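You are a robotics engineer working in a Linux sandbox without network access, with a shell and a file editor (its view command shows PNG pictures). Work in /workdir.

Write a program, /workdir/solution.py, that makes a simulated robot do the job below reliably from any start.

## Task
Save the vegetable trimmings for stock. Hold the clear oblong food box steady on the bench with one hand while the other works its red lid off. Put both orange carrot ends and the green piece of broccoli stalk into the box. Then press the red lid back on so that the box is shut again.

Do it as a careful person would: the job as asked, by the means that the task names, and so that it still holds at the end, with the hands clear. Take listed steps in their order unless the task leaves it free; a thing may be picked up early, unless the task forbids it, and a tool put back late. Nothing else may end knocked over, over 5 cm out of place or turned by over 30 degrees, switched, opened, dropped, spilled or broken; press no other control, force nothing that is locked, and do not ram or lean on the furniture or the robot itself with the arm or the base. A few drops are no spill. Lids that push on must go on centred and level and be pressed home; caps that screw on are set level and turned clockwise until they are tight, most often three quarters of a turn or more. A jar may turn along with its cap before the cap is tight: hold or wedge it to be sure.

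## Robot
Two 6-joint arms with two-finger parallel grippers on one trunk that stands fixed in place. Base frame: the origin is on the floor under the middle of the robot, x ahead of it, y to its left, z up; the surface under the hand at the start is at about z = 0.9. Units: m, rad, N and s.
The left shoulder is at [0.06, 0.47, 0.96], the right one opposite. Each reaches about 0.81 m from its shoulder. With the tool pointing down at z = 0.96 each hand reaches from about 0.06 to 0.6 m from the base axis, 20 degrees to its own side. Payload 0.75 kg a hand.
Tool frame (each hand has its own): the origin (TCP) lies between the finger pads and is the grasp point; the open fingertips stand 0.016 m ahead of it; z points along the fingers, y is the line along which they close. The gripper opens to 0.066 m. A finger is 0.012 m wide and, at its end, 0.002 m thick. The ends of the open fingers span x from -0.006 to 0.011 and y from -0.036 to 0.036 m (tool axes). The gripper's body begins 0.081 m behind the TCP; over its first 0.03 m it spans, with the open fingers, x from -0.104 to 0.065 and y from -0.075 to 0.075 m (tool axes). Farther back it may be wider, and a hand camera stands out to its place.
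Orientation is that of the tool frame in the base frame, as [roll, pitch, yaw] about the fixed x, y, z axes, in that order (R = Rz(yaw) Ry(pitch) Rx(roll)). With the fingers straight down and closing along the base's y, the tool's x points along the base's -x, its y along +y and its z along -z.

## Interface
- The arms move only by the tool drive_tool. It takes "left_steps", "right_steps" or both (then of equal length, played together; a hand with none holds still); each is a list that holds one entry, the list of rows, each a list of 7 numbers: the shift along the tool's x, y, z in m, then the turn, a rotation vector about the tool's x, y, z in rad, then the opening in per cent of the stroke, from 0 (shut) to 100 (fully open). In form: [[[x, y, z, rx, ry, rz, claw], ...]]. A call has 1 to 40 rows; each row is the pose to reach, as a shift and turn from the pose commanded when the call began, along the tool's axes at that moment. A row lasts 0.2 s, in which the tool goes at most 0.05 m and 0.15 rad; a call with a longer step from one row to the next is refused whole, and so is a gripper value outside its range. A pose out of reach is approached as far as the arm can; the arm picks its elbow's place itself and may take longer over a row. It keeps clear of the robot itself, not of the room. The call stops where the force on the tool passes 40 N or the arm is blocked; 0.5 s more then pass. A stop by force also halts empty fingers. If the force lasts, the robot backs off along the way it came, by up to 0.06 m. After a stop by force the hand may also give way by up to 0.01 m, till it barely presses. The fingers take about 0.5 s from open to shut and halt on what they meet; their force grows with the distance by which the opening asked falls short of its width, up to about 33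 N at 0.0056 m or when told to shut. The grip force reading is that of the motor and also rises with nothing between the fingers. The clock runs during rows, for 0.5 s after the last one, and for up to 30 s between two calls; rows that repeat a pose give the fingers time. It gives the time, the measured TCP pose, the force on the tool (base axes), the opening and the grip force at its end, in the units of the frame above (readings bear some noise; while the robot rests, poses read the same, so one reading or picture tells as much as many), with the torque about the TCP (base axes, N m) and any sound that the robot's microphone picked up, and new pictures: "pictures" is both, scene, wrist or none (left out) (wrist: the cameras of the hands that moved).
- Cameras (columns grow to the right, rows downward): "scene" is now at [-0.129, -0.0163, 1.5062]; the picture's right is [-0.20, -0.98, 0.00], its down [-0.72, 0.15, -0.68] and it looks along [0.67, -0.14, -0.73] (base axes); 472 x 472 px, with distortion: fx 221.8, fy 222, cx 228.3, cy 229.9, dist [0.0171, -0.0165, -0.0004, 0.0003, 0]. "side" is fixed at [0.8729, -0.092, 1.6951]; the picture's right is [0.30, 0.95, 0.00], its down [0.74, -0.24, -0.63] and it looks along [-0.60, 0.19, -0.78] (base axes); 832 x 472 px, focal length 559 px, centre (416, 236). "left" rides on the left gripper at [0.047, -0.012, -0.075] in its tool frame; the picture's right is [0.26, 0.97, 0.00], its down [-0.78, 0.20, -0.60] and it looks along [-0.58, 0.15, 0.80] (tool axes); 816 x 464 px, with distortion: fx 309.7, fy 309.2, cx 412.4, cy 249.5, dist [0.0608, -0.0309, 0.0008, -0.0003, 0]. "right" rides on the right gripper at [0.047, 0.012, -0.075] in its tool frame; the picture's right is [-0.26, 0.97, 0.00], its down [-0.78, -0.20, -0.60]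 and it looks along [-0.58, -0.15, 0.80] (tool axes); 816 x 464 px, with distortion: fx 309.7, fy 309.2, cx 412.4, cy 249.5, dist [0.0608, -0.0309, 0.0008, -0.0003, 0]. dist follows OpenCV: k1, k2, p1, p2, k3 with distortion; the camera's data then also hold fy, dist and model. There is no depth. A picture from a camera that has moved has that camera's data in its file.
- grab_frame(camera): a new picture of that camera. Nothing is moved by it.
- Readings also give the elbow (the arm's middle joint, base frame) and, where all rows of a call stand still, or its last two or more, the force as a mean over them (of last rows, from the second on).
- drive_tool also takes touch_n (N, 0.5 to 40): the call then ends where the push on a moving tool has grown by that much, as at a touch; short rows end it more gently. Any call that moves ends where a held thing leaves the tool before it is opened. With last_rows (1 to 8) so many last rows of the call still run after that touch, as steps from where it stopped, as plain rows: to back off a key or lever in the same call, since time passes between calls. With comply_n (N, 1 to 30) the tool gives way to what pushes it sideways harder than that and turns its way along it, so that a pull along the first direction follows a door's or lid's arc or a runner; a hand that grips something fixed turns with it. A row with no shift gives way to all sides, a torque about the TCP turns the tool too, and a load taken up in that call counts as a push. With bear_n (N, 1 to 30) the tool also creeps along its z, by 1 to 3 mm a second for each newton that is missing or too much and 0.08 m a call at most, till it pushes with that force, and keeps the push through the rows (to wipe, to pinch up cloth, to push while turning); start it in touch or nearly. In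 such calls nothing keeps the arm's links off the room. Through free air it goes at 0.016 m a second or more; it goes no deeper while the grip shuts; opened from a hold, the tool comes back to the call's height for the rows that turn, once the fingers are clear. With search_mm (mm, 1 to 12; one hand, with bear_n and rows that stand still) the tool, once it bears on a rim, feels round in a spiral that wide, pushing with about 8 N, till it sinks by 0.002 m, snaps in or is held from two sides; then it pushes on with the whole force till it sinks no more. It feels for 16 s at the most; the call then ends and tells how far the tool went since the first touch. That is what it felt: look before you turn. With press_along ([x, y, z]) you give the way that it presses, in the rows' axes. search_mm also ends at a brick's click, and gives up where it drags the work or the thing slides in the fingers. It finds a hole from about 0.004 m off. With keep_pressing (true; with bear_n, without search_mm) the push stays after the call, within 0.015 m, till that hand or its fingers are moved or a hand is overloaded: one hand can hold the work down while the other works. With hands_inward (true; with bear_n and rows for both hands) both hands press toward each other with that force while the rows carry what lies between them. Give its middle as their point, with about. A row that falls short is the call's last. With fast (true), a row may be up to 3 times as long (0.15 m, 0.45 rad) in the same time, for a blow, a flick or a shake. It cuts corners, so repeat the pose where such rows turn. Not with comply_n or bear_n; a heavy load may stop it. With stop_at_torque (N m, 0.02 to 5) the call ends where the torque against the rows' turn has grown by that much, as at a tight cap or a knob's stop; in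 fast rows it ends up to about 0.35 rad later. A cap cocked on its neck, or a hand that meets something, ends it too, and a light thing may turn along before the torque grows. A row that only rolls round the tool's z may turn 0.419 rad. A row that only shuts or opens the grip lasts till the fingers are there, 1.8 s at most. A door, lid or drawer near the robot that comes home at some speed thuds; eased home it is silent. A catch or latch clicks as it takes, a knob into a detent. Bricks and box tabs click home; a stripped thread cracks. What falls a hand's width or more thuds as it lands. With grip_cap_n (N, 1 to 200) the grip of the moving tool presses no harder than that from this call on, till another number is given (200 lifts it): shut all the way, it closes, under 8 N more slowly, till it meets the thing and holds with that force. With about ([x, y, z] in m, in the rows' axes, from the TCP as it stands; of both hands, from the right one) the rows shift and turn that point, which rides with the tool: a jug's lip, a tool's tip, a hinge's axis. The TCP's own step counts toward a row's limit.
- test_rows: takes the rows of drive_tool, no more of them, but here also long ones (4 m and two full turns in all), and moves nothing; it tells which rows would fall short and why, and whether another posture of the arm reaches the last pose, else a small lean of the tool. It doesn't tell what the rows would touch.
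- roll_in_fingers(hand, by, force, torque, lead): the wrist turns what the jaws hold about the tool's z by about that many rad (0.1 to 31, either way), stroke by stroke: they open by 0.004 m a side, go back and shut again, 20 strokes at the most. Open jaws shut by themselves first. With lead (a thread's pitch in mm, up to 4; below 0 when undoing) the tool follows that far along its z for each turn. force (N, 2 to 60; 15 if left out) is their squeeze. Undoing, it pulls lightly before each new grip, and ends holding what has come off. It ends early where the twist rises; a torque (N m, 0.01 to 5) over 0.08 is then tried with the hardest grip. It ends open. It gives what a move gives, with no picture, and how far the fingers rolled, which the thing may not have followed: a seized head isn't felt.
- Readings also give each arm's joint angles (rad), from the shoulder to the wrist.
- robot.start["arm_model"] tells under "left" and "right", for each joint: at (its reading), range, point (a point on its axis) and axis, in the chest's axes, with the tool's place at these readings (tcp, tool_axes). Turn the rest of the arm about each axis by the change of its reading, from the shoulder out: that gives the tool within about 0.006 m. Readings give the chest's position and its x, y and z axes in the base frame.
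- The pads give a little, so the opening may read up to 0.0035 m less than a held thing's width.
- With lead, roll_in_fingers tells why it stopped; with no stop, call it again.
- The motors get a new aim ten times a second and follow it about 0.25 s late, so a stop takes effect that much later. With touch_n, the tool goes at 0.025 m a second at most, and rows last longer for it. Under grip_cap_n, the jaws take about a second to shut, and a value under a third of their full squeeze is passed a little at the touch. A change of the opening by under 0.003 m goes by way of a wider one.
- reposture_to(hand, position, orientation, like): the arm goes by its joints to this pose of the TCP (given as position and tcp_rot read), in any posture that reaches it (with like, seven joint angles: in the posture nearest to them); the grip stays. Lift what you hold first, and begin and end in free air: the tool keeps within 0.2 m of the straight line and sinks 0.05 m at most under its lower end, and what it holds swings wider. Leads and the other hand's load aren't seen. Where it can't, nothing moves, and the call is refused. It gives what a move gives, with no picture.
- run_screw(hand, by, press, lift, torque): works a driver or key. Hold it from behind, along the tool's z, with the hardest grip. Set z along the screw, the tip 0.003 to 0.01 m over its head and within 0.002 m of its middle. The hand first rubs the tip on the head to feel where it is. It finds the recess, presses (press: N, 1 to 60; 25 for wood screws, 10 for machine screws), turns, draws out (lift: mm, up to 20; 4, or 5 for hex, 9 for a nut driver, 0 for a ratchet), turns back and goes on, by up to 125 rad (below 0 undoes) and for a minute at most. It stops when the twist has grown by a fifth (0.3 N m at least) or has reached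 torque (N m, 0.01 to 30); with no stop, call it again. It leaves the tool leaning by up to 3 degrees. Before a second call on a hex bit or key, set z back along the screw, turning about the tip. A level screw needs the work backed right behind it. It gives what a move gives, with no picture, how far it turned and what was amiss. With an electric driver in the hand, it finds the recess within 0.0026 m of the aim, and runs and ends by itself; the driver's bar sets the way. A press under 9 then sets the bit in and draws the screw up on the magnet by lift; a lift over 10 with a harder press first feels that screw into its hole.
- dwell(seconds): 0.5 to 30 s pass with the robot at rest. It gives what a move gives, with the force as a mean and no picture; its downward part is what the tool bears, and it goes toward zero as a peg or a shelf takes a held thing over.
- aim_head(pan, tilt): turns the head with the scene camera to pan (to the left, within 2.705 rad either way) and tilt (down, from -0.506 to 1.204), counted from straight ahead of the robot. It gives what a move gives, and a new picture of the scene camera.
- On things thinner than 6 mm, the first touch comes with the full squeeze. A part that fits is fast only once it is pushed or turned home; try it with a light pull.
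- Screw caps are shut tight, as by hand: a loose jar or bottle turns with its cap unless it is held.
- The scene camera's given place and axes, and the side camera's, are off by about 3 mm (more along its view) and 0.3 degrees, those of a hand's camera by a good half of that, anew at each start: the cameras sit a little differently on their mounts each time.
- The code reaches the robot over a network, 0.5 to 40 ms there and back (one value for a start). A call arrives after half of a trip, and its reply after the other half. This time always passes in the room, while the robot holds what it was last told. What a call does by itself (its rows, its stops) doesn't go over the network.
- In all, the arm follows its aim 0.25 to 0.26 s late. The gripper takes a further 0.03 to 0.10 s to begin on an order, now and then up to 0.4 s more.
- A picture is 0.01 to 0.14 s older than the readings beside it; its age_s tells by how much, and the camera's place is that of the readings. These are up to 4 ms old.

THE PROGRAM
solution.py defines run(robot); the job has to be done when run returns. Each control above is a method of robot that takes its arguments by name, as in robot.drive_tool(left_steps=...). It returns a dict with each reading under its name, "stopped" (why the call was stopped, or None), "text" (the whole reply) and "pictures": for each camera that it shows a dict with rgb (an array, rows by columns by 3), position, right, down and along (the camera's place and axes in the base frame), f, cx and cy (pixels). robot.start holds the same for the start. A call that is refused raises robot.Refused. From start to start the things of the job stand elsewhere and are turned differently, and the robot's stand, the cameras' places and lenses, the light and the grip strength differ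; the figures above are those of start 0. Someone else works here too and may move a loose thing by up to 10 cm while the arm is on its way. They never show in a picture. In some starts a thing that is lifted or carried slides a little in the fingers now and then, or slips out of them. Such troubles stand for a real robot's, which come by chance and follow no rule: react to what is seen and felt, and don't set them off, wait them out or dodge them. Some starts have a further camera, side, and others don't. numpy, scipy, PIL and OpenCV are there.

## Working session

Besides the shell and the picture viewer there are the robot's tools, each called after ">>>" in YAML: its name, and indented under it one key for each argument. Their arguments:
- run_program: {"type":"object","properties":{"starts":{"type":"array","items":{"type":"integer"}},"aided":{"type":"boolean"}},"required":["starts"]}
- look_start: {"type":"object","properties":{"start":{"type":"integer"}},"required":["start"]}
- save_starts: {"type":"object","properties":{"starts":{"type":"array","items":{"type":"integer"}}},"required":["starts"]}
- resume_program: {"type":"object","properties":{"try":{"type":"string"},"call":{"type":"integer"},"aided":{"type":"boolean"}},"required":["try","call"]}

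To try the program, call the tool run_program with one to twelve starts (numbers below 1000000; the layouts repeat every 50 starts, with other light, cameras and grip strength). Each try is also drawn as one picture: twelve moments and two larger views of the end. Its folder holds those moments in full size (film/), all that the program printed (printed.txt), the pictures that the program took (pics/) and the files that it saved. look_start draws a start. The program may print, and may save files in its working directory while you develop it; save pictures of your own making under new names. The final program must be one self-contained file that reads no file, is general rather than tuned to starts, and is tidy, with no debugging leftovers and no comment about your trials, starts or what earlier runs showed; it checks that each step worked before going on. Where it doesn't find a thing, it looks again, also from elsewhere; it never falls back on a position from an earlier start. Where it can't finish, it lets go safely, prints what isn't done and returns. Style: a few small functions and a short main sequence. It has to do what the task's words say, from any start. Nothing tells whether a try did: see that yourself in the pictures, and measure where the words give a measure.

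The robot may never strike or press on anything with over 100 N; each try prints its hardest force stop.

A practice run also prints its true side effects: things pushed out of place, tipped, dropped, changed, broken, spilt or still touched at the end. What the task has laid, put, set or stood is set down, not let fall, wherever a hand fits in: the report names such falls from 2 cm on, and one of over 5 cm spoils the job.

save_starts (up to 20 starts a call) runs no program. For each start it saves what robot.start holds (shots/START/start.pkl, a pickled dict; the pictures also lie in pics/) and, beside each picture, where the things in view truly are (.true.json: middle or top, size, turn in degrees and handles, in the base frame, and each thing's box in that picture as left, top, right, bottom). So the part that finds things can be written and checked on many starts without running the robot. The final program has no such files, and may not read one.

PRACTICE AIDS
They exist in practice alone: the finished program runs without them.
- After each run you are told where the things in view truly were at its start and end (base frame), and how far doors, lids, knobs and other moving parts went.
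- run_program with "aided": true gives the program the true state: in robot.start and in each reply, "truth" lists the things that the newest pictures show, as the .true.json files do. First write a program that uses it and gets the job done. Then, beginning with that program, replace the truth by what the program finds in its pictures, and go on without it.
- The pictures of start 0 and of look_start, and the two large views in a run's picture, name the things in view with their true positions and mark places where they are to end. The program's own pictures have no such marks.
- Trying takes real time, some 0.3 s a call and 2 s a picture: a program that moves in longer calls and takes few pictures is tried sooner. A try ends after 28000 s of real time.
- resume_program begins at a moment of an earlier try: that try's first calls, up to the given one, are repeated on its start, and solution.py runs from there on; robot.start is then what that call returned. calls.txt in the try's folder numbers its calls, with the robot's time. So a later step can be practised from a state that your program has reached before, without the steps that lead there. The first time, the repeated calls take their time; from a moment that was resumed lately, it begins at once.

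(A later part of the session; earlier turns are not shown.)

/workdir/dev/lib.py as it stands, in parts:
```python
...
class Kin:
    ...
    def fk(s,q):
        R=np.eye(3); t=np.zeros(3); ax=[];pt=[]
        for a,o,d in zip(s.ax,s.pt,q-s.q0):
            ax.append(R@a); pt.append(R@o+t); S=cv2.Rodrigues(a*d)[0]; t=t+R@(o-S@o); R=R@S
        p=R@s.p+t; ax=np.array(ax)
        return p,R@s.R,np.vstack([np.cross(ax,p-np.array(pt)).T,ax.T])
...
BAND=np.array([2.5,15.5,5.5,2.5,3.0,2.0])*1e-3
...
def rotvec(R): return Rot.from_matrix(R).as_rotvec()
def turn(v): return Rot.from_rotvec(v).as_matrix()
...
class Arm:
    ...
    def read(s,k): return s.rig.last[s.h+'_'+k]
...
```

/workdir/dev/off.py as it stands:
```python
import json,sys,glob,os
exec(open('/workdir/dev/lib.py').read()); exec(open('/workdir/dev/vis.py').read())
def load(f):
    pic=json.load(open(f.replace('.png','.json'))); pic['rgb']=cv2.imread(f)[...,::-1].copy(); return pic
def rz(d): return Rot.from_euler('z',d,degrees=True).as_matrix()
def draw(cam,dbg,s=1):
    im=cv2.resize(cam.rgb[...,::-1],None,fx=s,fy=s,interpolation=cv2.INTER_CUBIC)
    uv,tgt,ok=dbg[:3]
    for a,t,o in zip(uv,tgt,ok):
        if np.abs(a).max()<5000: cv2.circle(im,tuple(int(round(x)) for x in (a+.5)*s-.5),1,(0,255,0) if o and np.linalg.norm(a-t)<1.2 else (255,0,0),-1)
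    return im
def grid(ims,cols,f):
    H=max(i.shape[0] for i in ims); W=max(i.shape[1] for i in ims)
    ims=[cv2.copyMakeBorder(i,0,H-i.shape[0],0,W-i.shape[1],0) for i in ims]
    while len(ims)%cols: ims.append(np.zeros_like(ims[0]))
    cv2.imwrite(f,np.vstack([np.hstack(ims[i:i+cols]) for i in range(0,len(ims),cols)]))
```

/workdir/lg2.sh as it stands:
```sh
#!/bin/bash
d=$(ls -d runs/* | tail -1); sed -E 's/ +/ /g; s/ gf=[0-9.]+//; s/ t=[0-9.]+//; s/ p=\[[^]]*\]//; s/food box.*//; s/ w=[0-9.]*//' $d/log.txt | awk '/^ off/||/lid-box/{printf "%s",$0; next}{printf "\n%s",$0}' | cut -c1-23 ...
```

```bash
cd /workdir; for s in 25 14; do echo == $s; sed -E 's/ +/ /g; s/\[ /[/g; s/ gf=[0-9.]+//; s/ t=[0-9.]+//; s/ p=\[[^]]*\]//; s/ w=[0-9.]*//; s/cmd-p=\[[^]]*\]//' runs/020_start$s/log.txt | awk '/^\[/{printf "\n%s",$0; next}{printf "%s",$0}' | cut -c1-250; echo; done
```

```text
== 25

[1] left  F=[-7.0, 3.4, -12.1]  off [0.8 -0.2 -2.5] [0.5 0.2 0.2]
[2] right  F=[11.2, 8.7, 6.9]  off [-0.2 -0.3 -1.1] [0.2 0.3 -0.1] mount right [45.9 12.1 -71.6] 1.0
[4] right  F=[-10.8, -14.0, -10.4]  off [-0.7 0.4 -2.8] [-0.4 0.2 0.1] [0, 0.02, 0.12] [-5.9 3.8 1.9] [0.8 2.3 2.2] 91 1.0 [0.885 0.278 0. 1.059 0. 1.813 0.883] [0.89 0.29 1.05 -0.01 1.82 0.89]
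[6] right  F=[13.2, 15.7, 4.9]  off [1.3 2.8 -1.2] [-0.5 0.1 0. ] [0, 0.01, 0.06] [-5.3 2.6 2.2] [1.1 2.5 1.2] 69 1.0 [0.908 0.23 0. 1.33 -0.045 1.576 0.942] [0.91 0.19 1.35 -0.05 1.56 0.94]
[8] right  F=[5.3, 15.3, 4.1]  off [-1.2 -0.7 1.4] [0.6 0. 0.3] [0, -0.05, 0.07] [-7. -6. -7.2] [-0.3 3.6 1.1] 103 0.94 [1.257 -0.031 0. 1.705 -0.471 1.349 1.349] [1.26 -0.05 1.71 -0.48 1.35 1.35]
[10] right  F=[7.5, 11.0, 3.8]  off [-0.3 -1.5 1.8] [0.2 -0.4 -0.2] [0.06, -0.03, 0.08] [-7.1 -3.2 0.1] [1.6 2.1 1.2] 88 0.85 [0.958 -0.321 0. 1.937 -0.15 1.052 0.23 ] [0.95 -0.34 1.94 -0.14 1.05 0.22]
[12] right  F=[-10.1, -3.4, -5.5]  off [-0.1 -1.1 -1.8] [0.4 0.4 0.1] [0.11, 0, 0.06] [0.4 0.7 10.8] [4.1 0.1 0.4] 112 0.9 [0.456 -0.253 0. 1.986 0.468 1.182 -1.234] [0.46 -0.24 1.97 0.46 1.18 -1.23]
[14] right  F=[-8.3, -8.8, -7.4]  off [0.1 0.7 0. ] [0.1 -0.2 -0.1] [0.07, 0, 0.1] [-6. 2.1 6.5] [3.2 1.6 1.8] 108 0.8 [0.733 -0.087 0. 1.637 0.136 1.457 -0.838] [0.74 -0.07 1.62 0.13 1.46 -0.83]
[16] right  F=[-11.1, -13.9, -10.1]  off [-0.4 1. -0.1] [-0.4 -0.2 -0. ] [0.0, 0, 0.11] [-6.6 -1.9 2.4] [2.9 3.2 2.9] 87 1.0 [0.948 0.25 0. 1.148 -0.063 1.778 -0.606] [0.95 0.26 1.14 -0.07 1.78 -0.6 ]
[18] right  F=[12.5, 15.3, 7.6]  off [1.1 1.3 -1.7] [-0.2 0.1 0.1] [0, 0, 0.1] [-8.6 -1.2 1.1] [2.7 1.8 3. ] 82 0.98 [0.949 0.25 0. 1.175 -0.077 1.731 0.201] [0.95 0.22 1.18 -0.08 1.72 0.2 ]
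[20] right  F=[5.1, 6.4, -1.0]  off [0.2 -0.6 -0.5] [0. 0.1 0.1] [0, 0, 0.1] [-7.6 -1.1 2.7] [2.9 2.2 3.1] 84 0.97 [0.927 0.239 0. 1.182 -0.051 1.742 1.752] [0.92 0.21 1.19 -0.05 1.74 1.76]
[22] right  F=[8.0, 9.7, 1.9]  off [0.4 0.1 -0. ] [-0. -0.1 -0.1] [0.0, 0, 0.1] [-6.2 -0.8 2.5] [2.6 3.2 3. ] 85 1.0 [0.937 0.227 0. 1.204 -0.065 1.731 2.553] [0.94 0.2 1.21 -0.07 1.73 2.56]
[24] right  F=[8.2, 11.0, 6.6]  off [-0.5 -0.8 3.2] [-0.1 -0.3 -0.1] [0.03, -0.04, 0.1] [-7.5 0. 4.8] [2.8 0.2 1.8] 78 1.0 [0.826 -0.211 0. 1.778 0.213 1.237 2.4 ] [0.82 -0.24 1.79 0.22 1.23 2.39]
[26] right  F=[-10.4, -8.5, -5.0]  off [-2.4 -2.6 -1.7] [-0. 0.1 -0.1] [-0.01, 0, 0.08] [-0.5 -2.3 6.7] [3.5 2.7 1.2] 113 1.0 [0.789 -0.003 0. 1.641 0.276 1.223 2.334] [0.78 0.01 1.63 0.28 1.22 2.33]
[28] right  F=[10.5, 12.1, 2.9]  off [2.8 2. 1.1] [0.1 0. -0.2] [-0.02, -0.043, 0.045] [-2.7 -3.1 4.7] [3.1 1.7 0.8] 80 0.99 [0.939 -0.052 0. 1.812 0.204 1.052 2.45 ] [0.94 -0.08 1.82 0.21 1.04 2.45]
[30] right  F=[1.6, -1.0, 6.0]  off [-1.1 0.2 1.5] [-0. -0.1 -0. ] [-0.035, -0.043, 0.015] [-1.6 -3.5 4.9] [3. 1.9 0.3] 77 0.91 [0.955 0.005 0. 1.84 0.23 0.974 2.433] [0.96 0.02 1.85 0.24 0.96 2.42]
[32] right  F=[0.8, 2.2, -8.3]  off [-0.7 -0.1 -3.5] [0. 0.1 0.1] [-0.02, -0.043, 0.045] [-3.1 -2.2 3.5] [3.1 1.4 0.7] 77 0.99 [0.93 -0.054 0. 1.824 0.232 1.051 2.414] [0.92 -0.08 1.81 0.24 1.05 2.41]
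[34] right  F=[-8.9, -13.2, -7.1]  off [0.2 -1.5 0.9] [0.3 -0.1 0.4] [-0.11, 0, 0.09] [-2.1 -4.1 6.8] [3.2 2.4 1.9] 134 1.0 [0.963 0.264 0. 1.241 0.204 1.302 2.513] [0.97 0.28 1.22 0.2 1.31 2.52]
[36] right  F=[10.3, 12.5, 4.1]  off [0.8 3.6 1.3] [-0.3 0.3 0. ] [-0.01, 0, 0.08] [-0.1 -1.5 6.1] [3.6 3.2 1.3] 117 1.0 [0.831 0.007 0. 1.623 0.23 1.206 2.375] [0.82 -0.02 1.64 0.24 1.19 2.37]
[38] right  F=[3.1, 0.8, -3.8]  off [-1.6 -0.4 -0.2] [1. -0.4 -0.1]
[39] left  F=[-8.3, 13.1, -4.6]  off [2.3 1.9 -5.5] [1. 0.3 0.2] mount left [47.9 -12.2 -75.1] 0.84 [-0.16 0. 0.09] [-1.8 3.5 4.8] [-0.7 1. 0.4] 110 1.0 [0.958 0.148 0. 1.47 0.286 0.997 -0.525] [0.96 0.15 1.46 0.3 0.99 -0.54]
[41] left  F=[6.9, -16.5, 3.5]  off [-0. -1.9 -2.4] [0.2 0.2 -0.4] mount left [47.8 -12.2 -75.1] 0.99 [-0.16 -0.04 0.07] [-0.2 5. 0.4] [-0.3 1.6 0.6] 102 0.94 [1.201 0.047 0. 1.717 -0.241 0.716 0.347] [1.2 0.01 1.72 -0.24 0.71 0.35]
[43] left  F=[5.4, -15.5, 1.6]  off [-0.9 0.9 0.4] [0.3 -0.1 0.1] [-0.13 -0.037 0.079] [2. 4.9 -0.1] [-0.1 1. 1. ] 110 0.95 [1.155 0.014 0. 1.847 0. 0.319 -0.04 ] [1.15 -0.02 1.85 0.03 0.31 -0.06]
[45] left  F=[1.0, 1.5, 5.9]  off [2.7 0.8 2.7] [-0.3 -0.3 0.5] [-0.112 -0.029 0.014] [4. 4.6 0.2] [-0.2 1.1 1.1] 110 0.92 [1.147 0.152 0. 1.899 0.138 0.12 -0.171] [1.14 0.15 1.9 0.19 0.11 -0.21]
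[47] left  F=[1.8, -0.4, 6.9]  off [2.2 1.8 -0.1] [0.3 -0.3 0.7] [-0.106 -0.026 -0.024] [4.8 4.8 3. ] [3.3 1.8 1.1] 83 0.91 [1.157 0.234 0. 1.929 0.143 0.019 -0.176] [1.16 0.24 1.93 0.87 0.01 -0.9 ]
[49] left  F=[-5.2, 10.5, 4.1]  off [13.3 8.1 -3.5] [2.2 -2.6 3.3] [-0.094 -0.022 -0.033] [4.5 6.6 0.4] [2.6 0.9 0.9] 47 0.96 [1.155 0.295 0. 1.93 0.557 -0.106 -0.597] [1.16 0.3 1.92 0.49 -0.11 -0.51]
[51] left  F=[-5.2, 14.7, 1.4]  off [-0. 1. -2.4] [0.1 0.7 0.9] [-0.081 -0.016 -0.043] [6.2 7.8 -0.9] [1.8 0.8 1.2] 49 0.92 [1.157 0.353 0. 1.857 -0.248 -0.072 0.251] [1.16 0.35 1.84 -0.43 -0.08 0.44]
[53] left  F=[4.5, -13.1, -6.5]  off [1.1 -0.4 -2.8] [0.2 -0.2 0. ] [-0.094 -0.022 -0.033] [7. 6. -0.] [0.9 0.8 1.2] 52 0.95 [1.159 0.297 0. 1.894 -0.536 -0.045 0.513] [1.16 0.26 1.89 -0.8 -0.05 0.78]
[55] left  F=[6.0, -10.3, -7.4]  off [6.8 -12.9 -37.2] [-0.4 -0.6 0.2] [-0.112 -0.029 0.014] [7.5 5. 0.8] [0.1 1.2 1. ] 64 1.0 [1.162 0.257 0. 1.911 -0.689 -0.019 0.663] [1.16 0.11 1.91 -0.06 0.11 0.05]
[57] left  F=[-4.4, 5.0, -6.7]  off [-55.4 -55. 78.2] [-30. -3.8 -20.2] [-0.16 0. 0.09] [7.5 5. 0.8] [0.1 1.2 1. ] 0 0.0 [0.991 0.084 0. 1.552 -2.133 -0.777 1.847] [0.98 0.02 1.47 -2.25 -0.84 2. ]food box [0.31, -0.138, 0.93] y-90.0 t0 | lid [0.31, -

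== 14

[1] left  F=[10.6, -3.5, 10.9]  off [-3.1 1.7 0.3] [-0.7 -0.1 -0.2]
[2] right  F=[10.5, 10.3, 8.7]  off [1.2 -1.4 0.3] [0.1 0.2 -0.1] mount right [45.1 12.1 -71. ] 1.0
[4] right  F=[-13.0, -18.5, -12.7]  off [-2.3 1.5 -4.8] [-0.1 0.3 0.1] [0, 0.02, 0.12] [5. 0.6 -2.8] [-0.6 -2.2 -1.1] 70 0.99 [0.96 0.478 0. 0.75 0.003 1.918 0.956] [0.97 0.5 0.72 -0.01 1.94 0.96]
[6] right  F=[14.7, 19.5, 7.7]  off [0.5 3. -1.2] [-0.6 -0.2 -0.1] [0, 0.01, 0.06] [0.9 5.2 -2.5] [-2.9 -4.8 -1.4] 68 0.99 [0.97 0.403 0. 1.056 0.03 1.702 0.956] [0.97 0.38 1.06 0.03 1.7 0.95]
[8] right  F=[6.3, 16.8, 6.7]  off [0. -1.1 3.5] [0.2 0.2 0.1] [0, -0.05, 0.07] [0.4 5.8 -0.3] [-0.8 -4.4 -0.1] 105 0.95 [1.237 0.099 0. 1.487 -0.312 1.388 1.255] [1.24 0.08 1.5 -0.32 1.38 1.26]
[10] right  F=[7.2, 12.4, 4.8]  off [0.5 -1. 1.4] [0.2 -0.3 -0.4] [0.06, -0.03, 0.08] [0.9 1.1 -1.1] [-1.5 -3.3 -0.2] 93 0.85 [0.979 -0.176 0. 1.801 -0.021 1.115 0.216] [0.98 -0.19 1.81 -0.02 1.11 0.21]
[12] right  F=[-10.6, -5.3, -5.3]  off [-0.1 -1. -1.6] [0.1 0.3 -0.1] [0.11, 0, 0.06] [-0.9 -0.8 -5.9] [-3.5 -1.8 -0.1] 129 0.96 [0.562 -0.157 0. 1.904 0.538 1.185 -1.148] [0.56 -0.14 1.89 0.53 1.19 -1.15]
[14] right  F=[-9.3, -9.3, -8.3]  off [-0.3 -0.9 -0.2] [0.3 -0.3 0.1] [0.07, 0, 0.1] [0.6 2.6 -3. ] [-3.4 -2.8 -0.9] 106 0.91 [0.775 -0.003 0. 1.511 0.253 1.424 -0.808] [0.78 0.02 1.49 0.24 1.44 -0.8 ]
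[16] right  F=[-11.5, -16.5, -11.2]  off [-1.2 0.2 -1.5] [-0.3 -0. -0. ] [0.0, 0, 0.11] [2.1 4.9 -1.7] [-2.7 -3.1 -1.6] 82 1.0 [0.97 0.38 0. 0.925 0.07 1.82 -0.597] [0.97 0.4 0.9 0.07 1.83 -0.59]
[18] right  F=[11.9, 17.5, 9.7]  off [1.9 2.3 0.9] [-0.1 0.1 0. ] [0, 0, 0.1] [-1.7 5.5 -3.2] [-2.5 -4.8 -1.3] 81 0.96 [0.962 0.386 0. 0.944 0.073 1.806 0.164] [0.96 0.36 0.96 0.07 1.8 0.17]
[20] right  F=[13.3, 20.5, 10.2]  off [-0.4 0.3 -1.9] [-0.1 0.1 0.1] [0, 0, 0.1] [-0.5 5. -2.5] [-2.3 -4.5 -1.2] 83 0.97 [0.939 0.382 0. 0.958 0.098 1.819 1.721] [0.94 0.36 0.97 0.1 1.81 1.73]
[22] right  F=[16.1, 20.8, 10.6]  off [-0.5 -0.6 0.1] [0. -0.2 0. ] [0.0, 0, 0.1] [1.2 4.9 -2.2] [-2.4 -3.9 -1.3] 84 1.0 [0.948 0.363 0. 0.983 0.087 1.806 2.517] [0.95 0.34 0.98 0.09 1.81 2.52]
[24] right  F=[9.3, 11.4, 6.1]  off [0.8 -0.5 4.1] [-0. -0.1 -0.1] [0.03, -0.04, 0.1] [-1.9 2.5 -6.5] [-2.9 -4. -0.8] 71 1.0 [0.84 -0.084 0. 1.651 0.384 1.274 2.346] [0.84 -0.1 1.66 0.39 1.26 2.34]
[26] right  F=[-9.9, -9.6, -5.9]  off [-2.3 -0.7 -2.7] [-0.1 0.2 0.1] [-0.01, 0, 0.08] [1.5 0.7 -6.5] [-2.3 -2. -0.6] 111 1.0 [0.831 0.11 0. 1.494 0.4 1.241 2.328] [0.83 0.13 1.48 0.4 1.23 2.33]
[28] right  F=[10.6, 12.6, 3.0]  off [1.6 1.8 1.2] [0.3 0. 0.3] [-0.02, -0.043, 0.045] [-0.7 0.7 -6.6] [-1.7 -3.5 -0.3] 82 0.96 [0.956 0.056 0. 1.665 0.347 1.065 2.407] [0.96 0.03 1.67 0.34 1.06 2.42]
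[30] right  F=[2.1, 0.3, 7.0]  off [0.1 -0. 1.2] [-0.1 -0.2 -0.2] [-0.035, -0.043, 0.015] [-0.7 0.8 -6.6] [-1.6 -3.4 -0.1] 72 0.89 [0.974 0.122 0. 1.676 0.356 1.007 2.414] [0.98 0.13 1.69 0.36 1. 2.42]
[32] right  F=[0.6, 1.2, -8.0]  off [-1.4 0.1 -3.3] [-0.3 0.1 0. ] [-0.02, -0.043, 0.045] [-1.2 0.9 -7.4] [-1.8 -3.8 -0.2] 75 1.0 [0.955 0.066 0. 1.66 0.349 1.086 2.424] [0.95 0.05 1.65 0.35 1.09 2.43]
[34] right  F=[-10.6, -16.7, -9.4]  off [0.4 -1.1 0.6] [0. 0. -0.3] [-0.11, 0, 0.09] [1.1 3.9 -5.1] [-1.6 -2.6 -1.3] 120 1.0 [0.981 0.422 0. 0.986 0.312 1.374 2.562] [0.98 0.44 0.97 0.31 1.38 2.56]
[36] right  F=[12.3, 13.7, 5.7]  off [1.4 2.4 0.6] [0.2 0.3 0.2] [-0.01, 0, 0.08] [2.6 1.4 -6.3] [-2.2 -1.7 -0.7] 114 1.0 [0.845 0.115 0. 1.473 0.368 1.248 2.337] [0.84 0.09 1.49 0.37 1.24 2.33]
[38] right  F=[2.2, 1.0, -8.6]  off [-4.2 -0.6 -0.3] [0.7 -0.6 -0.3]
[39] left  F=[-9.4, 11.5, -6.7]  off [-2.6 -2.5 -6.8] [1. 0.6 -0.5] mount left [49.3 -14.3 -77.7] 0.93 [-0.16 0. 0.09] [-1.2 7.9 4.3] [-0.4 2.1 0.4] 111 1.0 [0.885 0.009 0. 1.651 0.344 0.984 -0.635] [0.89 0.02 1.64 0.34 0.98 -0.63]
[41] left  F=[8.4, -14.0, 4.6]  off [-0. -3.1 3.7] [-0.6 -0.5 -0.1] mount left [49.3 -14.2 -77.7] 0.99 [-0.16 -0.04 0.07] [2.6 10.8 -0.9] [0.2 2.7 1.2] 108 1.0 [1.162 -0.113 0. 1.897 -0.255 0.661 0.326] [1.16 -0.13 1.9 -0.25 0.66 0.32]
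[43] left  F=[1.5, -2.0, 7.7]  off [0.3 1.5 0.7] [0.2 -0.1 -0.1] [-0.13 -0.037 0.079] [3.5 8.7 -0.9] [-0.1 2.6 0.6] 117 1.0 [1.093 -0.133 0. 2.019 0.209 0.284 -0.295] [1.09 -0.12 2.03 0.22 0.27 -0.3 ]
[45] left  F=[2.4, -1.0, 5.7]  off [0.4 0.5 -1.2] [0. -0. 0.4] [-0.112 -0.029 0.014] [2.9 6.6 0.5] [-0.3 2.7 0.6] 115 0.99 [1.107 0.019 0. 2.086 0.461 0.068 -0.534] [1.11 0.03 2.09 0.53 0.06 -0.6 ]
[47] left  F=[4.3, -0.5, 4.5]  off [0.2 2.1 24.9] [0.3 -0.1 0.7] [-0.106 -0.026 -0.024] [2.4 5.9 1.8] [-0.6 2.8 0.6] 98 1.0 [1.107 0.054 0. 2.091 0.714 0.035 -0.791] [1.1 0.12 2.13 2.68 0.08 -2.76]
[49] left  F=[2.7, -0.2, 1.9]  off [-3.4 14.4 29.6] [0.4 -0.2 1. ] [-0.094 -0.022 -0.033] [2.4 5.5 2. ] [-0.6 2.8 0.8] 89 1.01 [1.105 0.061 0. 2.098 0.744 0.024 -0.822] [1.1 0.23 2.11 1.51 -0.13 -1.59]
[51] left  F=[2.4, -3.5, -1.0] stopped in row 5 (left hand): the force on the tool passed its limit at 40 N (the readings are from after the stop); the commanded pose is now the measured one  [-0.081 -0.016 -0.043] [2.6 6.5 1.6] [-0.8 2.9 0.9] 72 1.0
[53] left  F=[9.5, -14.3, -1.6]  off [-24.5 16.6 -26.1] [8.8 7.9 -4.8] [-0.094 -0.022 -0.033] [3. 6.7 1.1] [-0.5 2.9 1. ] 84 0.99 [1.089 0.159 0. 2.072 0.791 0.206 -0.894] [1.1 0.3 2.1 0.17 0.07 -0.27]
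[55] left  F=[3.9, -6.6, -2.3]  off [-15.3 -10. -0.7] [-3. 3.8 -3.8] [-0.112 -0.029 0.014] [3.3 5.4 2.7] [-1.2 2.5 0.5] 125 1.0 [1.094 0.03 0. 2.094 1.388 0.152 -1.447] [1.11 0.16 2.12 3.12 0.06 -3.21]
[57] left  F=[-11.3, 11.1, -4.9]  off [-40.3 -87.4 208.7] [-72.1 -12.3 -25.5] [-0.16 0. 0.09] [3.3 5.4 2.7] [-1.2 2.5 0.5] 0 0.0 [0.876 0.075 0. 1.599 1.995 0.967 -2.183] [0.93 0.16 1.67 2.02 0.87 -2.37]food box [0.31, -0.084, 0.93] y-90.0 t0 | lid [
```

```bash
cd /workdir
cat > t14.py <<'E'
exec(open('dev/off.py').read())
from scipy.optimize import least_squares
for s in(25,14,2):
    D,lid,st=pickle.load(open(f'runs/020_start{s}/D.pkl','rb'))
    for h in('right','left'):
        K=Kin(st,h); E=[d for d in D if d['h']==h and d['fr']>0.75]
        for d in E: d['qq']=d['q'][K.k]
        print(s,h,'fk-read mm',np.abs([K.fk(d['qq'])[0]-d['read'][0] for d in E]).max()*1000)
        def res(x,mode):
            out=[]
            for d in E:
                p,R=d['read']
                if mode=='const': p=p+x[:3]; R=turn(x[3:6])@R
                else:
                    a,A,_=K.fk(d['qq']); dq=x[:6].copy()
                    if mode=='back': dq=dq+x[9:15]*np.clip((d['qc']-d['qk'])/BAND,-1,1)
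                    b,B,_=K.fk(d['qq']+dq); p=p+b-a+x[6:9]; R=B@A.T@R
                Rl=R@d['rel'][1]; S=lid[1]@Rl.T
                true_p=lid[0]-S@R@d['rel'][0]
                out.append(np.r_[(p+R@d['rel'][0]-lid[0])*1000,np.degrees(rotvec(S))])
            return np.array(out)
        for mode,n in(('const',6),('joint',9),('back',15)):
            pr=np.array([1/30]*6) if mode=='const' else np.array([1/0.05]*6+[1/0.004]*3+[1/0.005]*6)[:n]
            r=least_squares(lambda x:np.r_[res(x,mode).ravel(),x*pr],np.zeros(n)); e=res(r.x,mode)
            print('  ',mode,'rms',np.sqrt((e**2).mean(0)).round(1),'max',np.abs(e).max(0).round(1),(np.degrees(r.x[:6]).round(1),(r.x[6:9]*1000).round(1),np.degrees(r.x[9:]).round(2)) if mode!='const' else '')
E
python3 t14.py
```

```text
25 right fk-read mm 0.7748444294426449
   const rms [3.4 2.8 4.2 1.3 1.4 1.3] max [ 8.7  8.  12.1  3.6  3.   2.3] 
   joint rms [0.4 0.7 0.9 0.9 1.  0.3] max [0.9 1.8 1.9 2.5 1.9 0.7] (array([-1.5, -0.4,  0.6,  4.8, -0.5, -3.4]), array([-0. , -4.7,  2.4]), array([], dtype=float64))
   back rms [0.5 0.6 0.8 0.9 1.  0.3] max [1.  1.5 1.7 2.5 1.9 0.7] (array([-1.4, -0.4,  0.5,  4.7, -0.4, -3.2]), array([ 0.2, -4.9,  1.9]), array([-0.04, -0.05, -0.02, -0.09, -0.01, -0.01]))
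25 left fk-read mm 0.7013631717819324
   const rms [2.2 1.  3.1 1.9 1.5 0.8] max [3.9 2.  6.4 3.9 1.8 0.9] 
   joint rms [0.4 0.6 1.9 1.3 0.4 0.4] max [0.7 1.  2.7 2.8 0.9 0.9] (array([-0.8,  2. , -1.9,  2. ,  0.7, -1.4]), array([-4.9,  9.1,  6.8]), array([], dtype=float64))
   back rms [0.4 0.6 1.6 1.3 0.4 0.4] max [1.1 1.1 3.2 2.8 0.7 0.8] (array([-0.8,  1.9, -1.7,  1.9,  0.6, -1.3]), array([-4.3,  8.3,  6.6]), array([ 0.01,  0.09, -0.01,  0.24, -0.15, -0.07]))
14 right fk-read mm 0.7416265321993354
   const rms [1.6 2.4 2.7 0.8 1.  0.6] max [3.8 5.6 4.9 1.5 1.8 1.1] 
   joint rms [0.4 0.7 0.7 0.7 1.  0.3] max [0.8 1.5 1.3 1.3 1.7 0.7] (array([ 0.9, -0. ,  0.9, -3.6, -1.3,  1.3]), array([-2.9,  3.7,  1.7]), array([], dtype=float64))
   back rms [0.4 0.7 0.7 0.7 0.9 0.3] max [0.9 1.5 1.1 1.3 1.7 0.6] (array([ 0.9, -0. ,  0.9, -3.7, -1.3,  1.3]), array([-2.9,  3.7,  1.8]), array([-0.  , -0.01,  0.03, -0.02,  0.04, -0.03]))
14 left fk-read mm 0.6687300064557311
   const rms [1.3 1.8 2.2 0.8 0.4 0.3] max [3.2 4.2 3.8 1.4 0.9 0.6] 
   joint rms [0.8 1.1 1.1 0.1 0.2 0.4] max [1.4 1.5 1.4 0.2 0.4 0.6] (array([-0.4, -0.3,  0. ,  1.8,  1.4,  0.8]), array([3.4, 4.9, 0.9]), array([], dtype=float64))
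   back rms [0.9 1.1 0.9 0.1 0.2 0.4] max [1.4 1.4 1.5 0.2 0.3 0.6] (array([-0.4, -0.3,  0. ,  1.8,  1.3,  0.8]), array([3.5, 4.9, 0.7]), array([-0.05, -0.04,  0.05,  0.02, -0.06, -0.03]))
2 right fk-read mm 0.6394236838309642
   const rms [0.9 3.  2.3 1.  1.1 0.5] max [1.8 7.6 6.3 2.3 2.3 1.2] 
   joint rms [0.4 0.7 0.9 0.8 0.9 0.3] max [0.7 1.5 1.7 2.  1.8 0.6] (array([-0.9, -0.3,  0.2,  2. ,  1.9,  0.3]), array([ 5.8, -2.2,  0.9]), array([], dtype=float64))
   back rms [0.4 0.7 0.8 0.8 0.9 0.3] max [0.7 1.4 1.6 1.9 1.8 0.6] (array([-0.9, -0.4,  0.2,  1.9,  1.9,  0.3]), array([ 5.6, -2.1,  0.9]), array([-0.02, -0.05,  0.02,  0.01,  0.02, -0.08]))
2 left fk-read mm 0.6540468368270158
   const rms [2.3 2.4 2.1 0.9 1.5 0.7] max [5.5 4.2 4.6 1.3 3.  1. ] 
   joint rms [0.6 0.9 1.2 0.2 0.5 0.5] max [1.1 1.5 2.4 0.4 0.8 0.7] (array([ 1.1,  0.6, -0.4, -4.5,  2.9, -2.8]), array([ 6. , -1. ,  1.9]), array([], dtype=float64))
   back rms [0.6 0.7 0.9 0.2 0.5 0.6] max [1.1 1.3 1.7 0.4 0.9 0.8] (array([ 1.2,  1.1, -1.2, -4.5,  3.2, -2.6]), array([5.8, 1.3, 1.7]), array([ 0.01, -0.03,  0.08, -0.05, -0.11,  0.02]))
```

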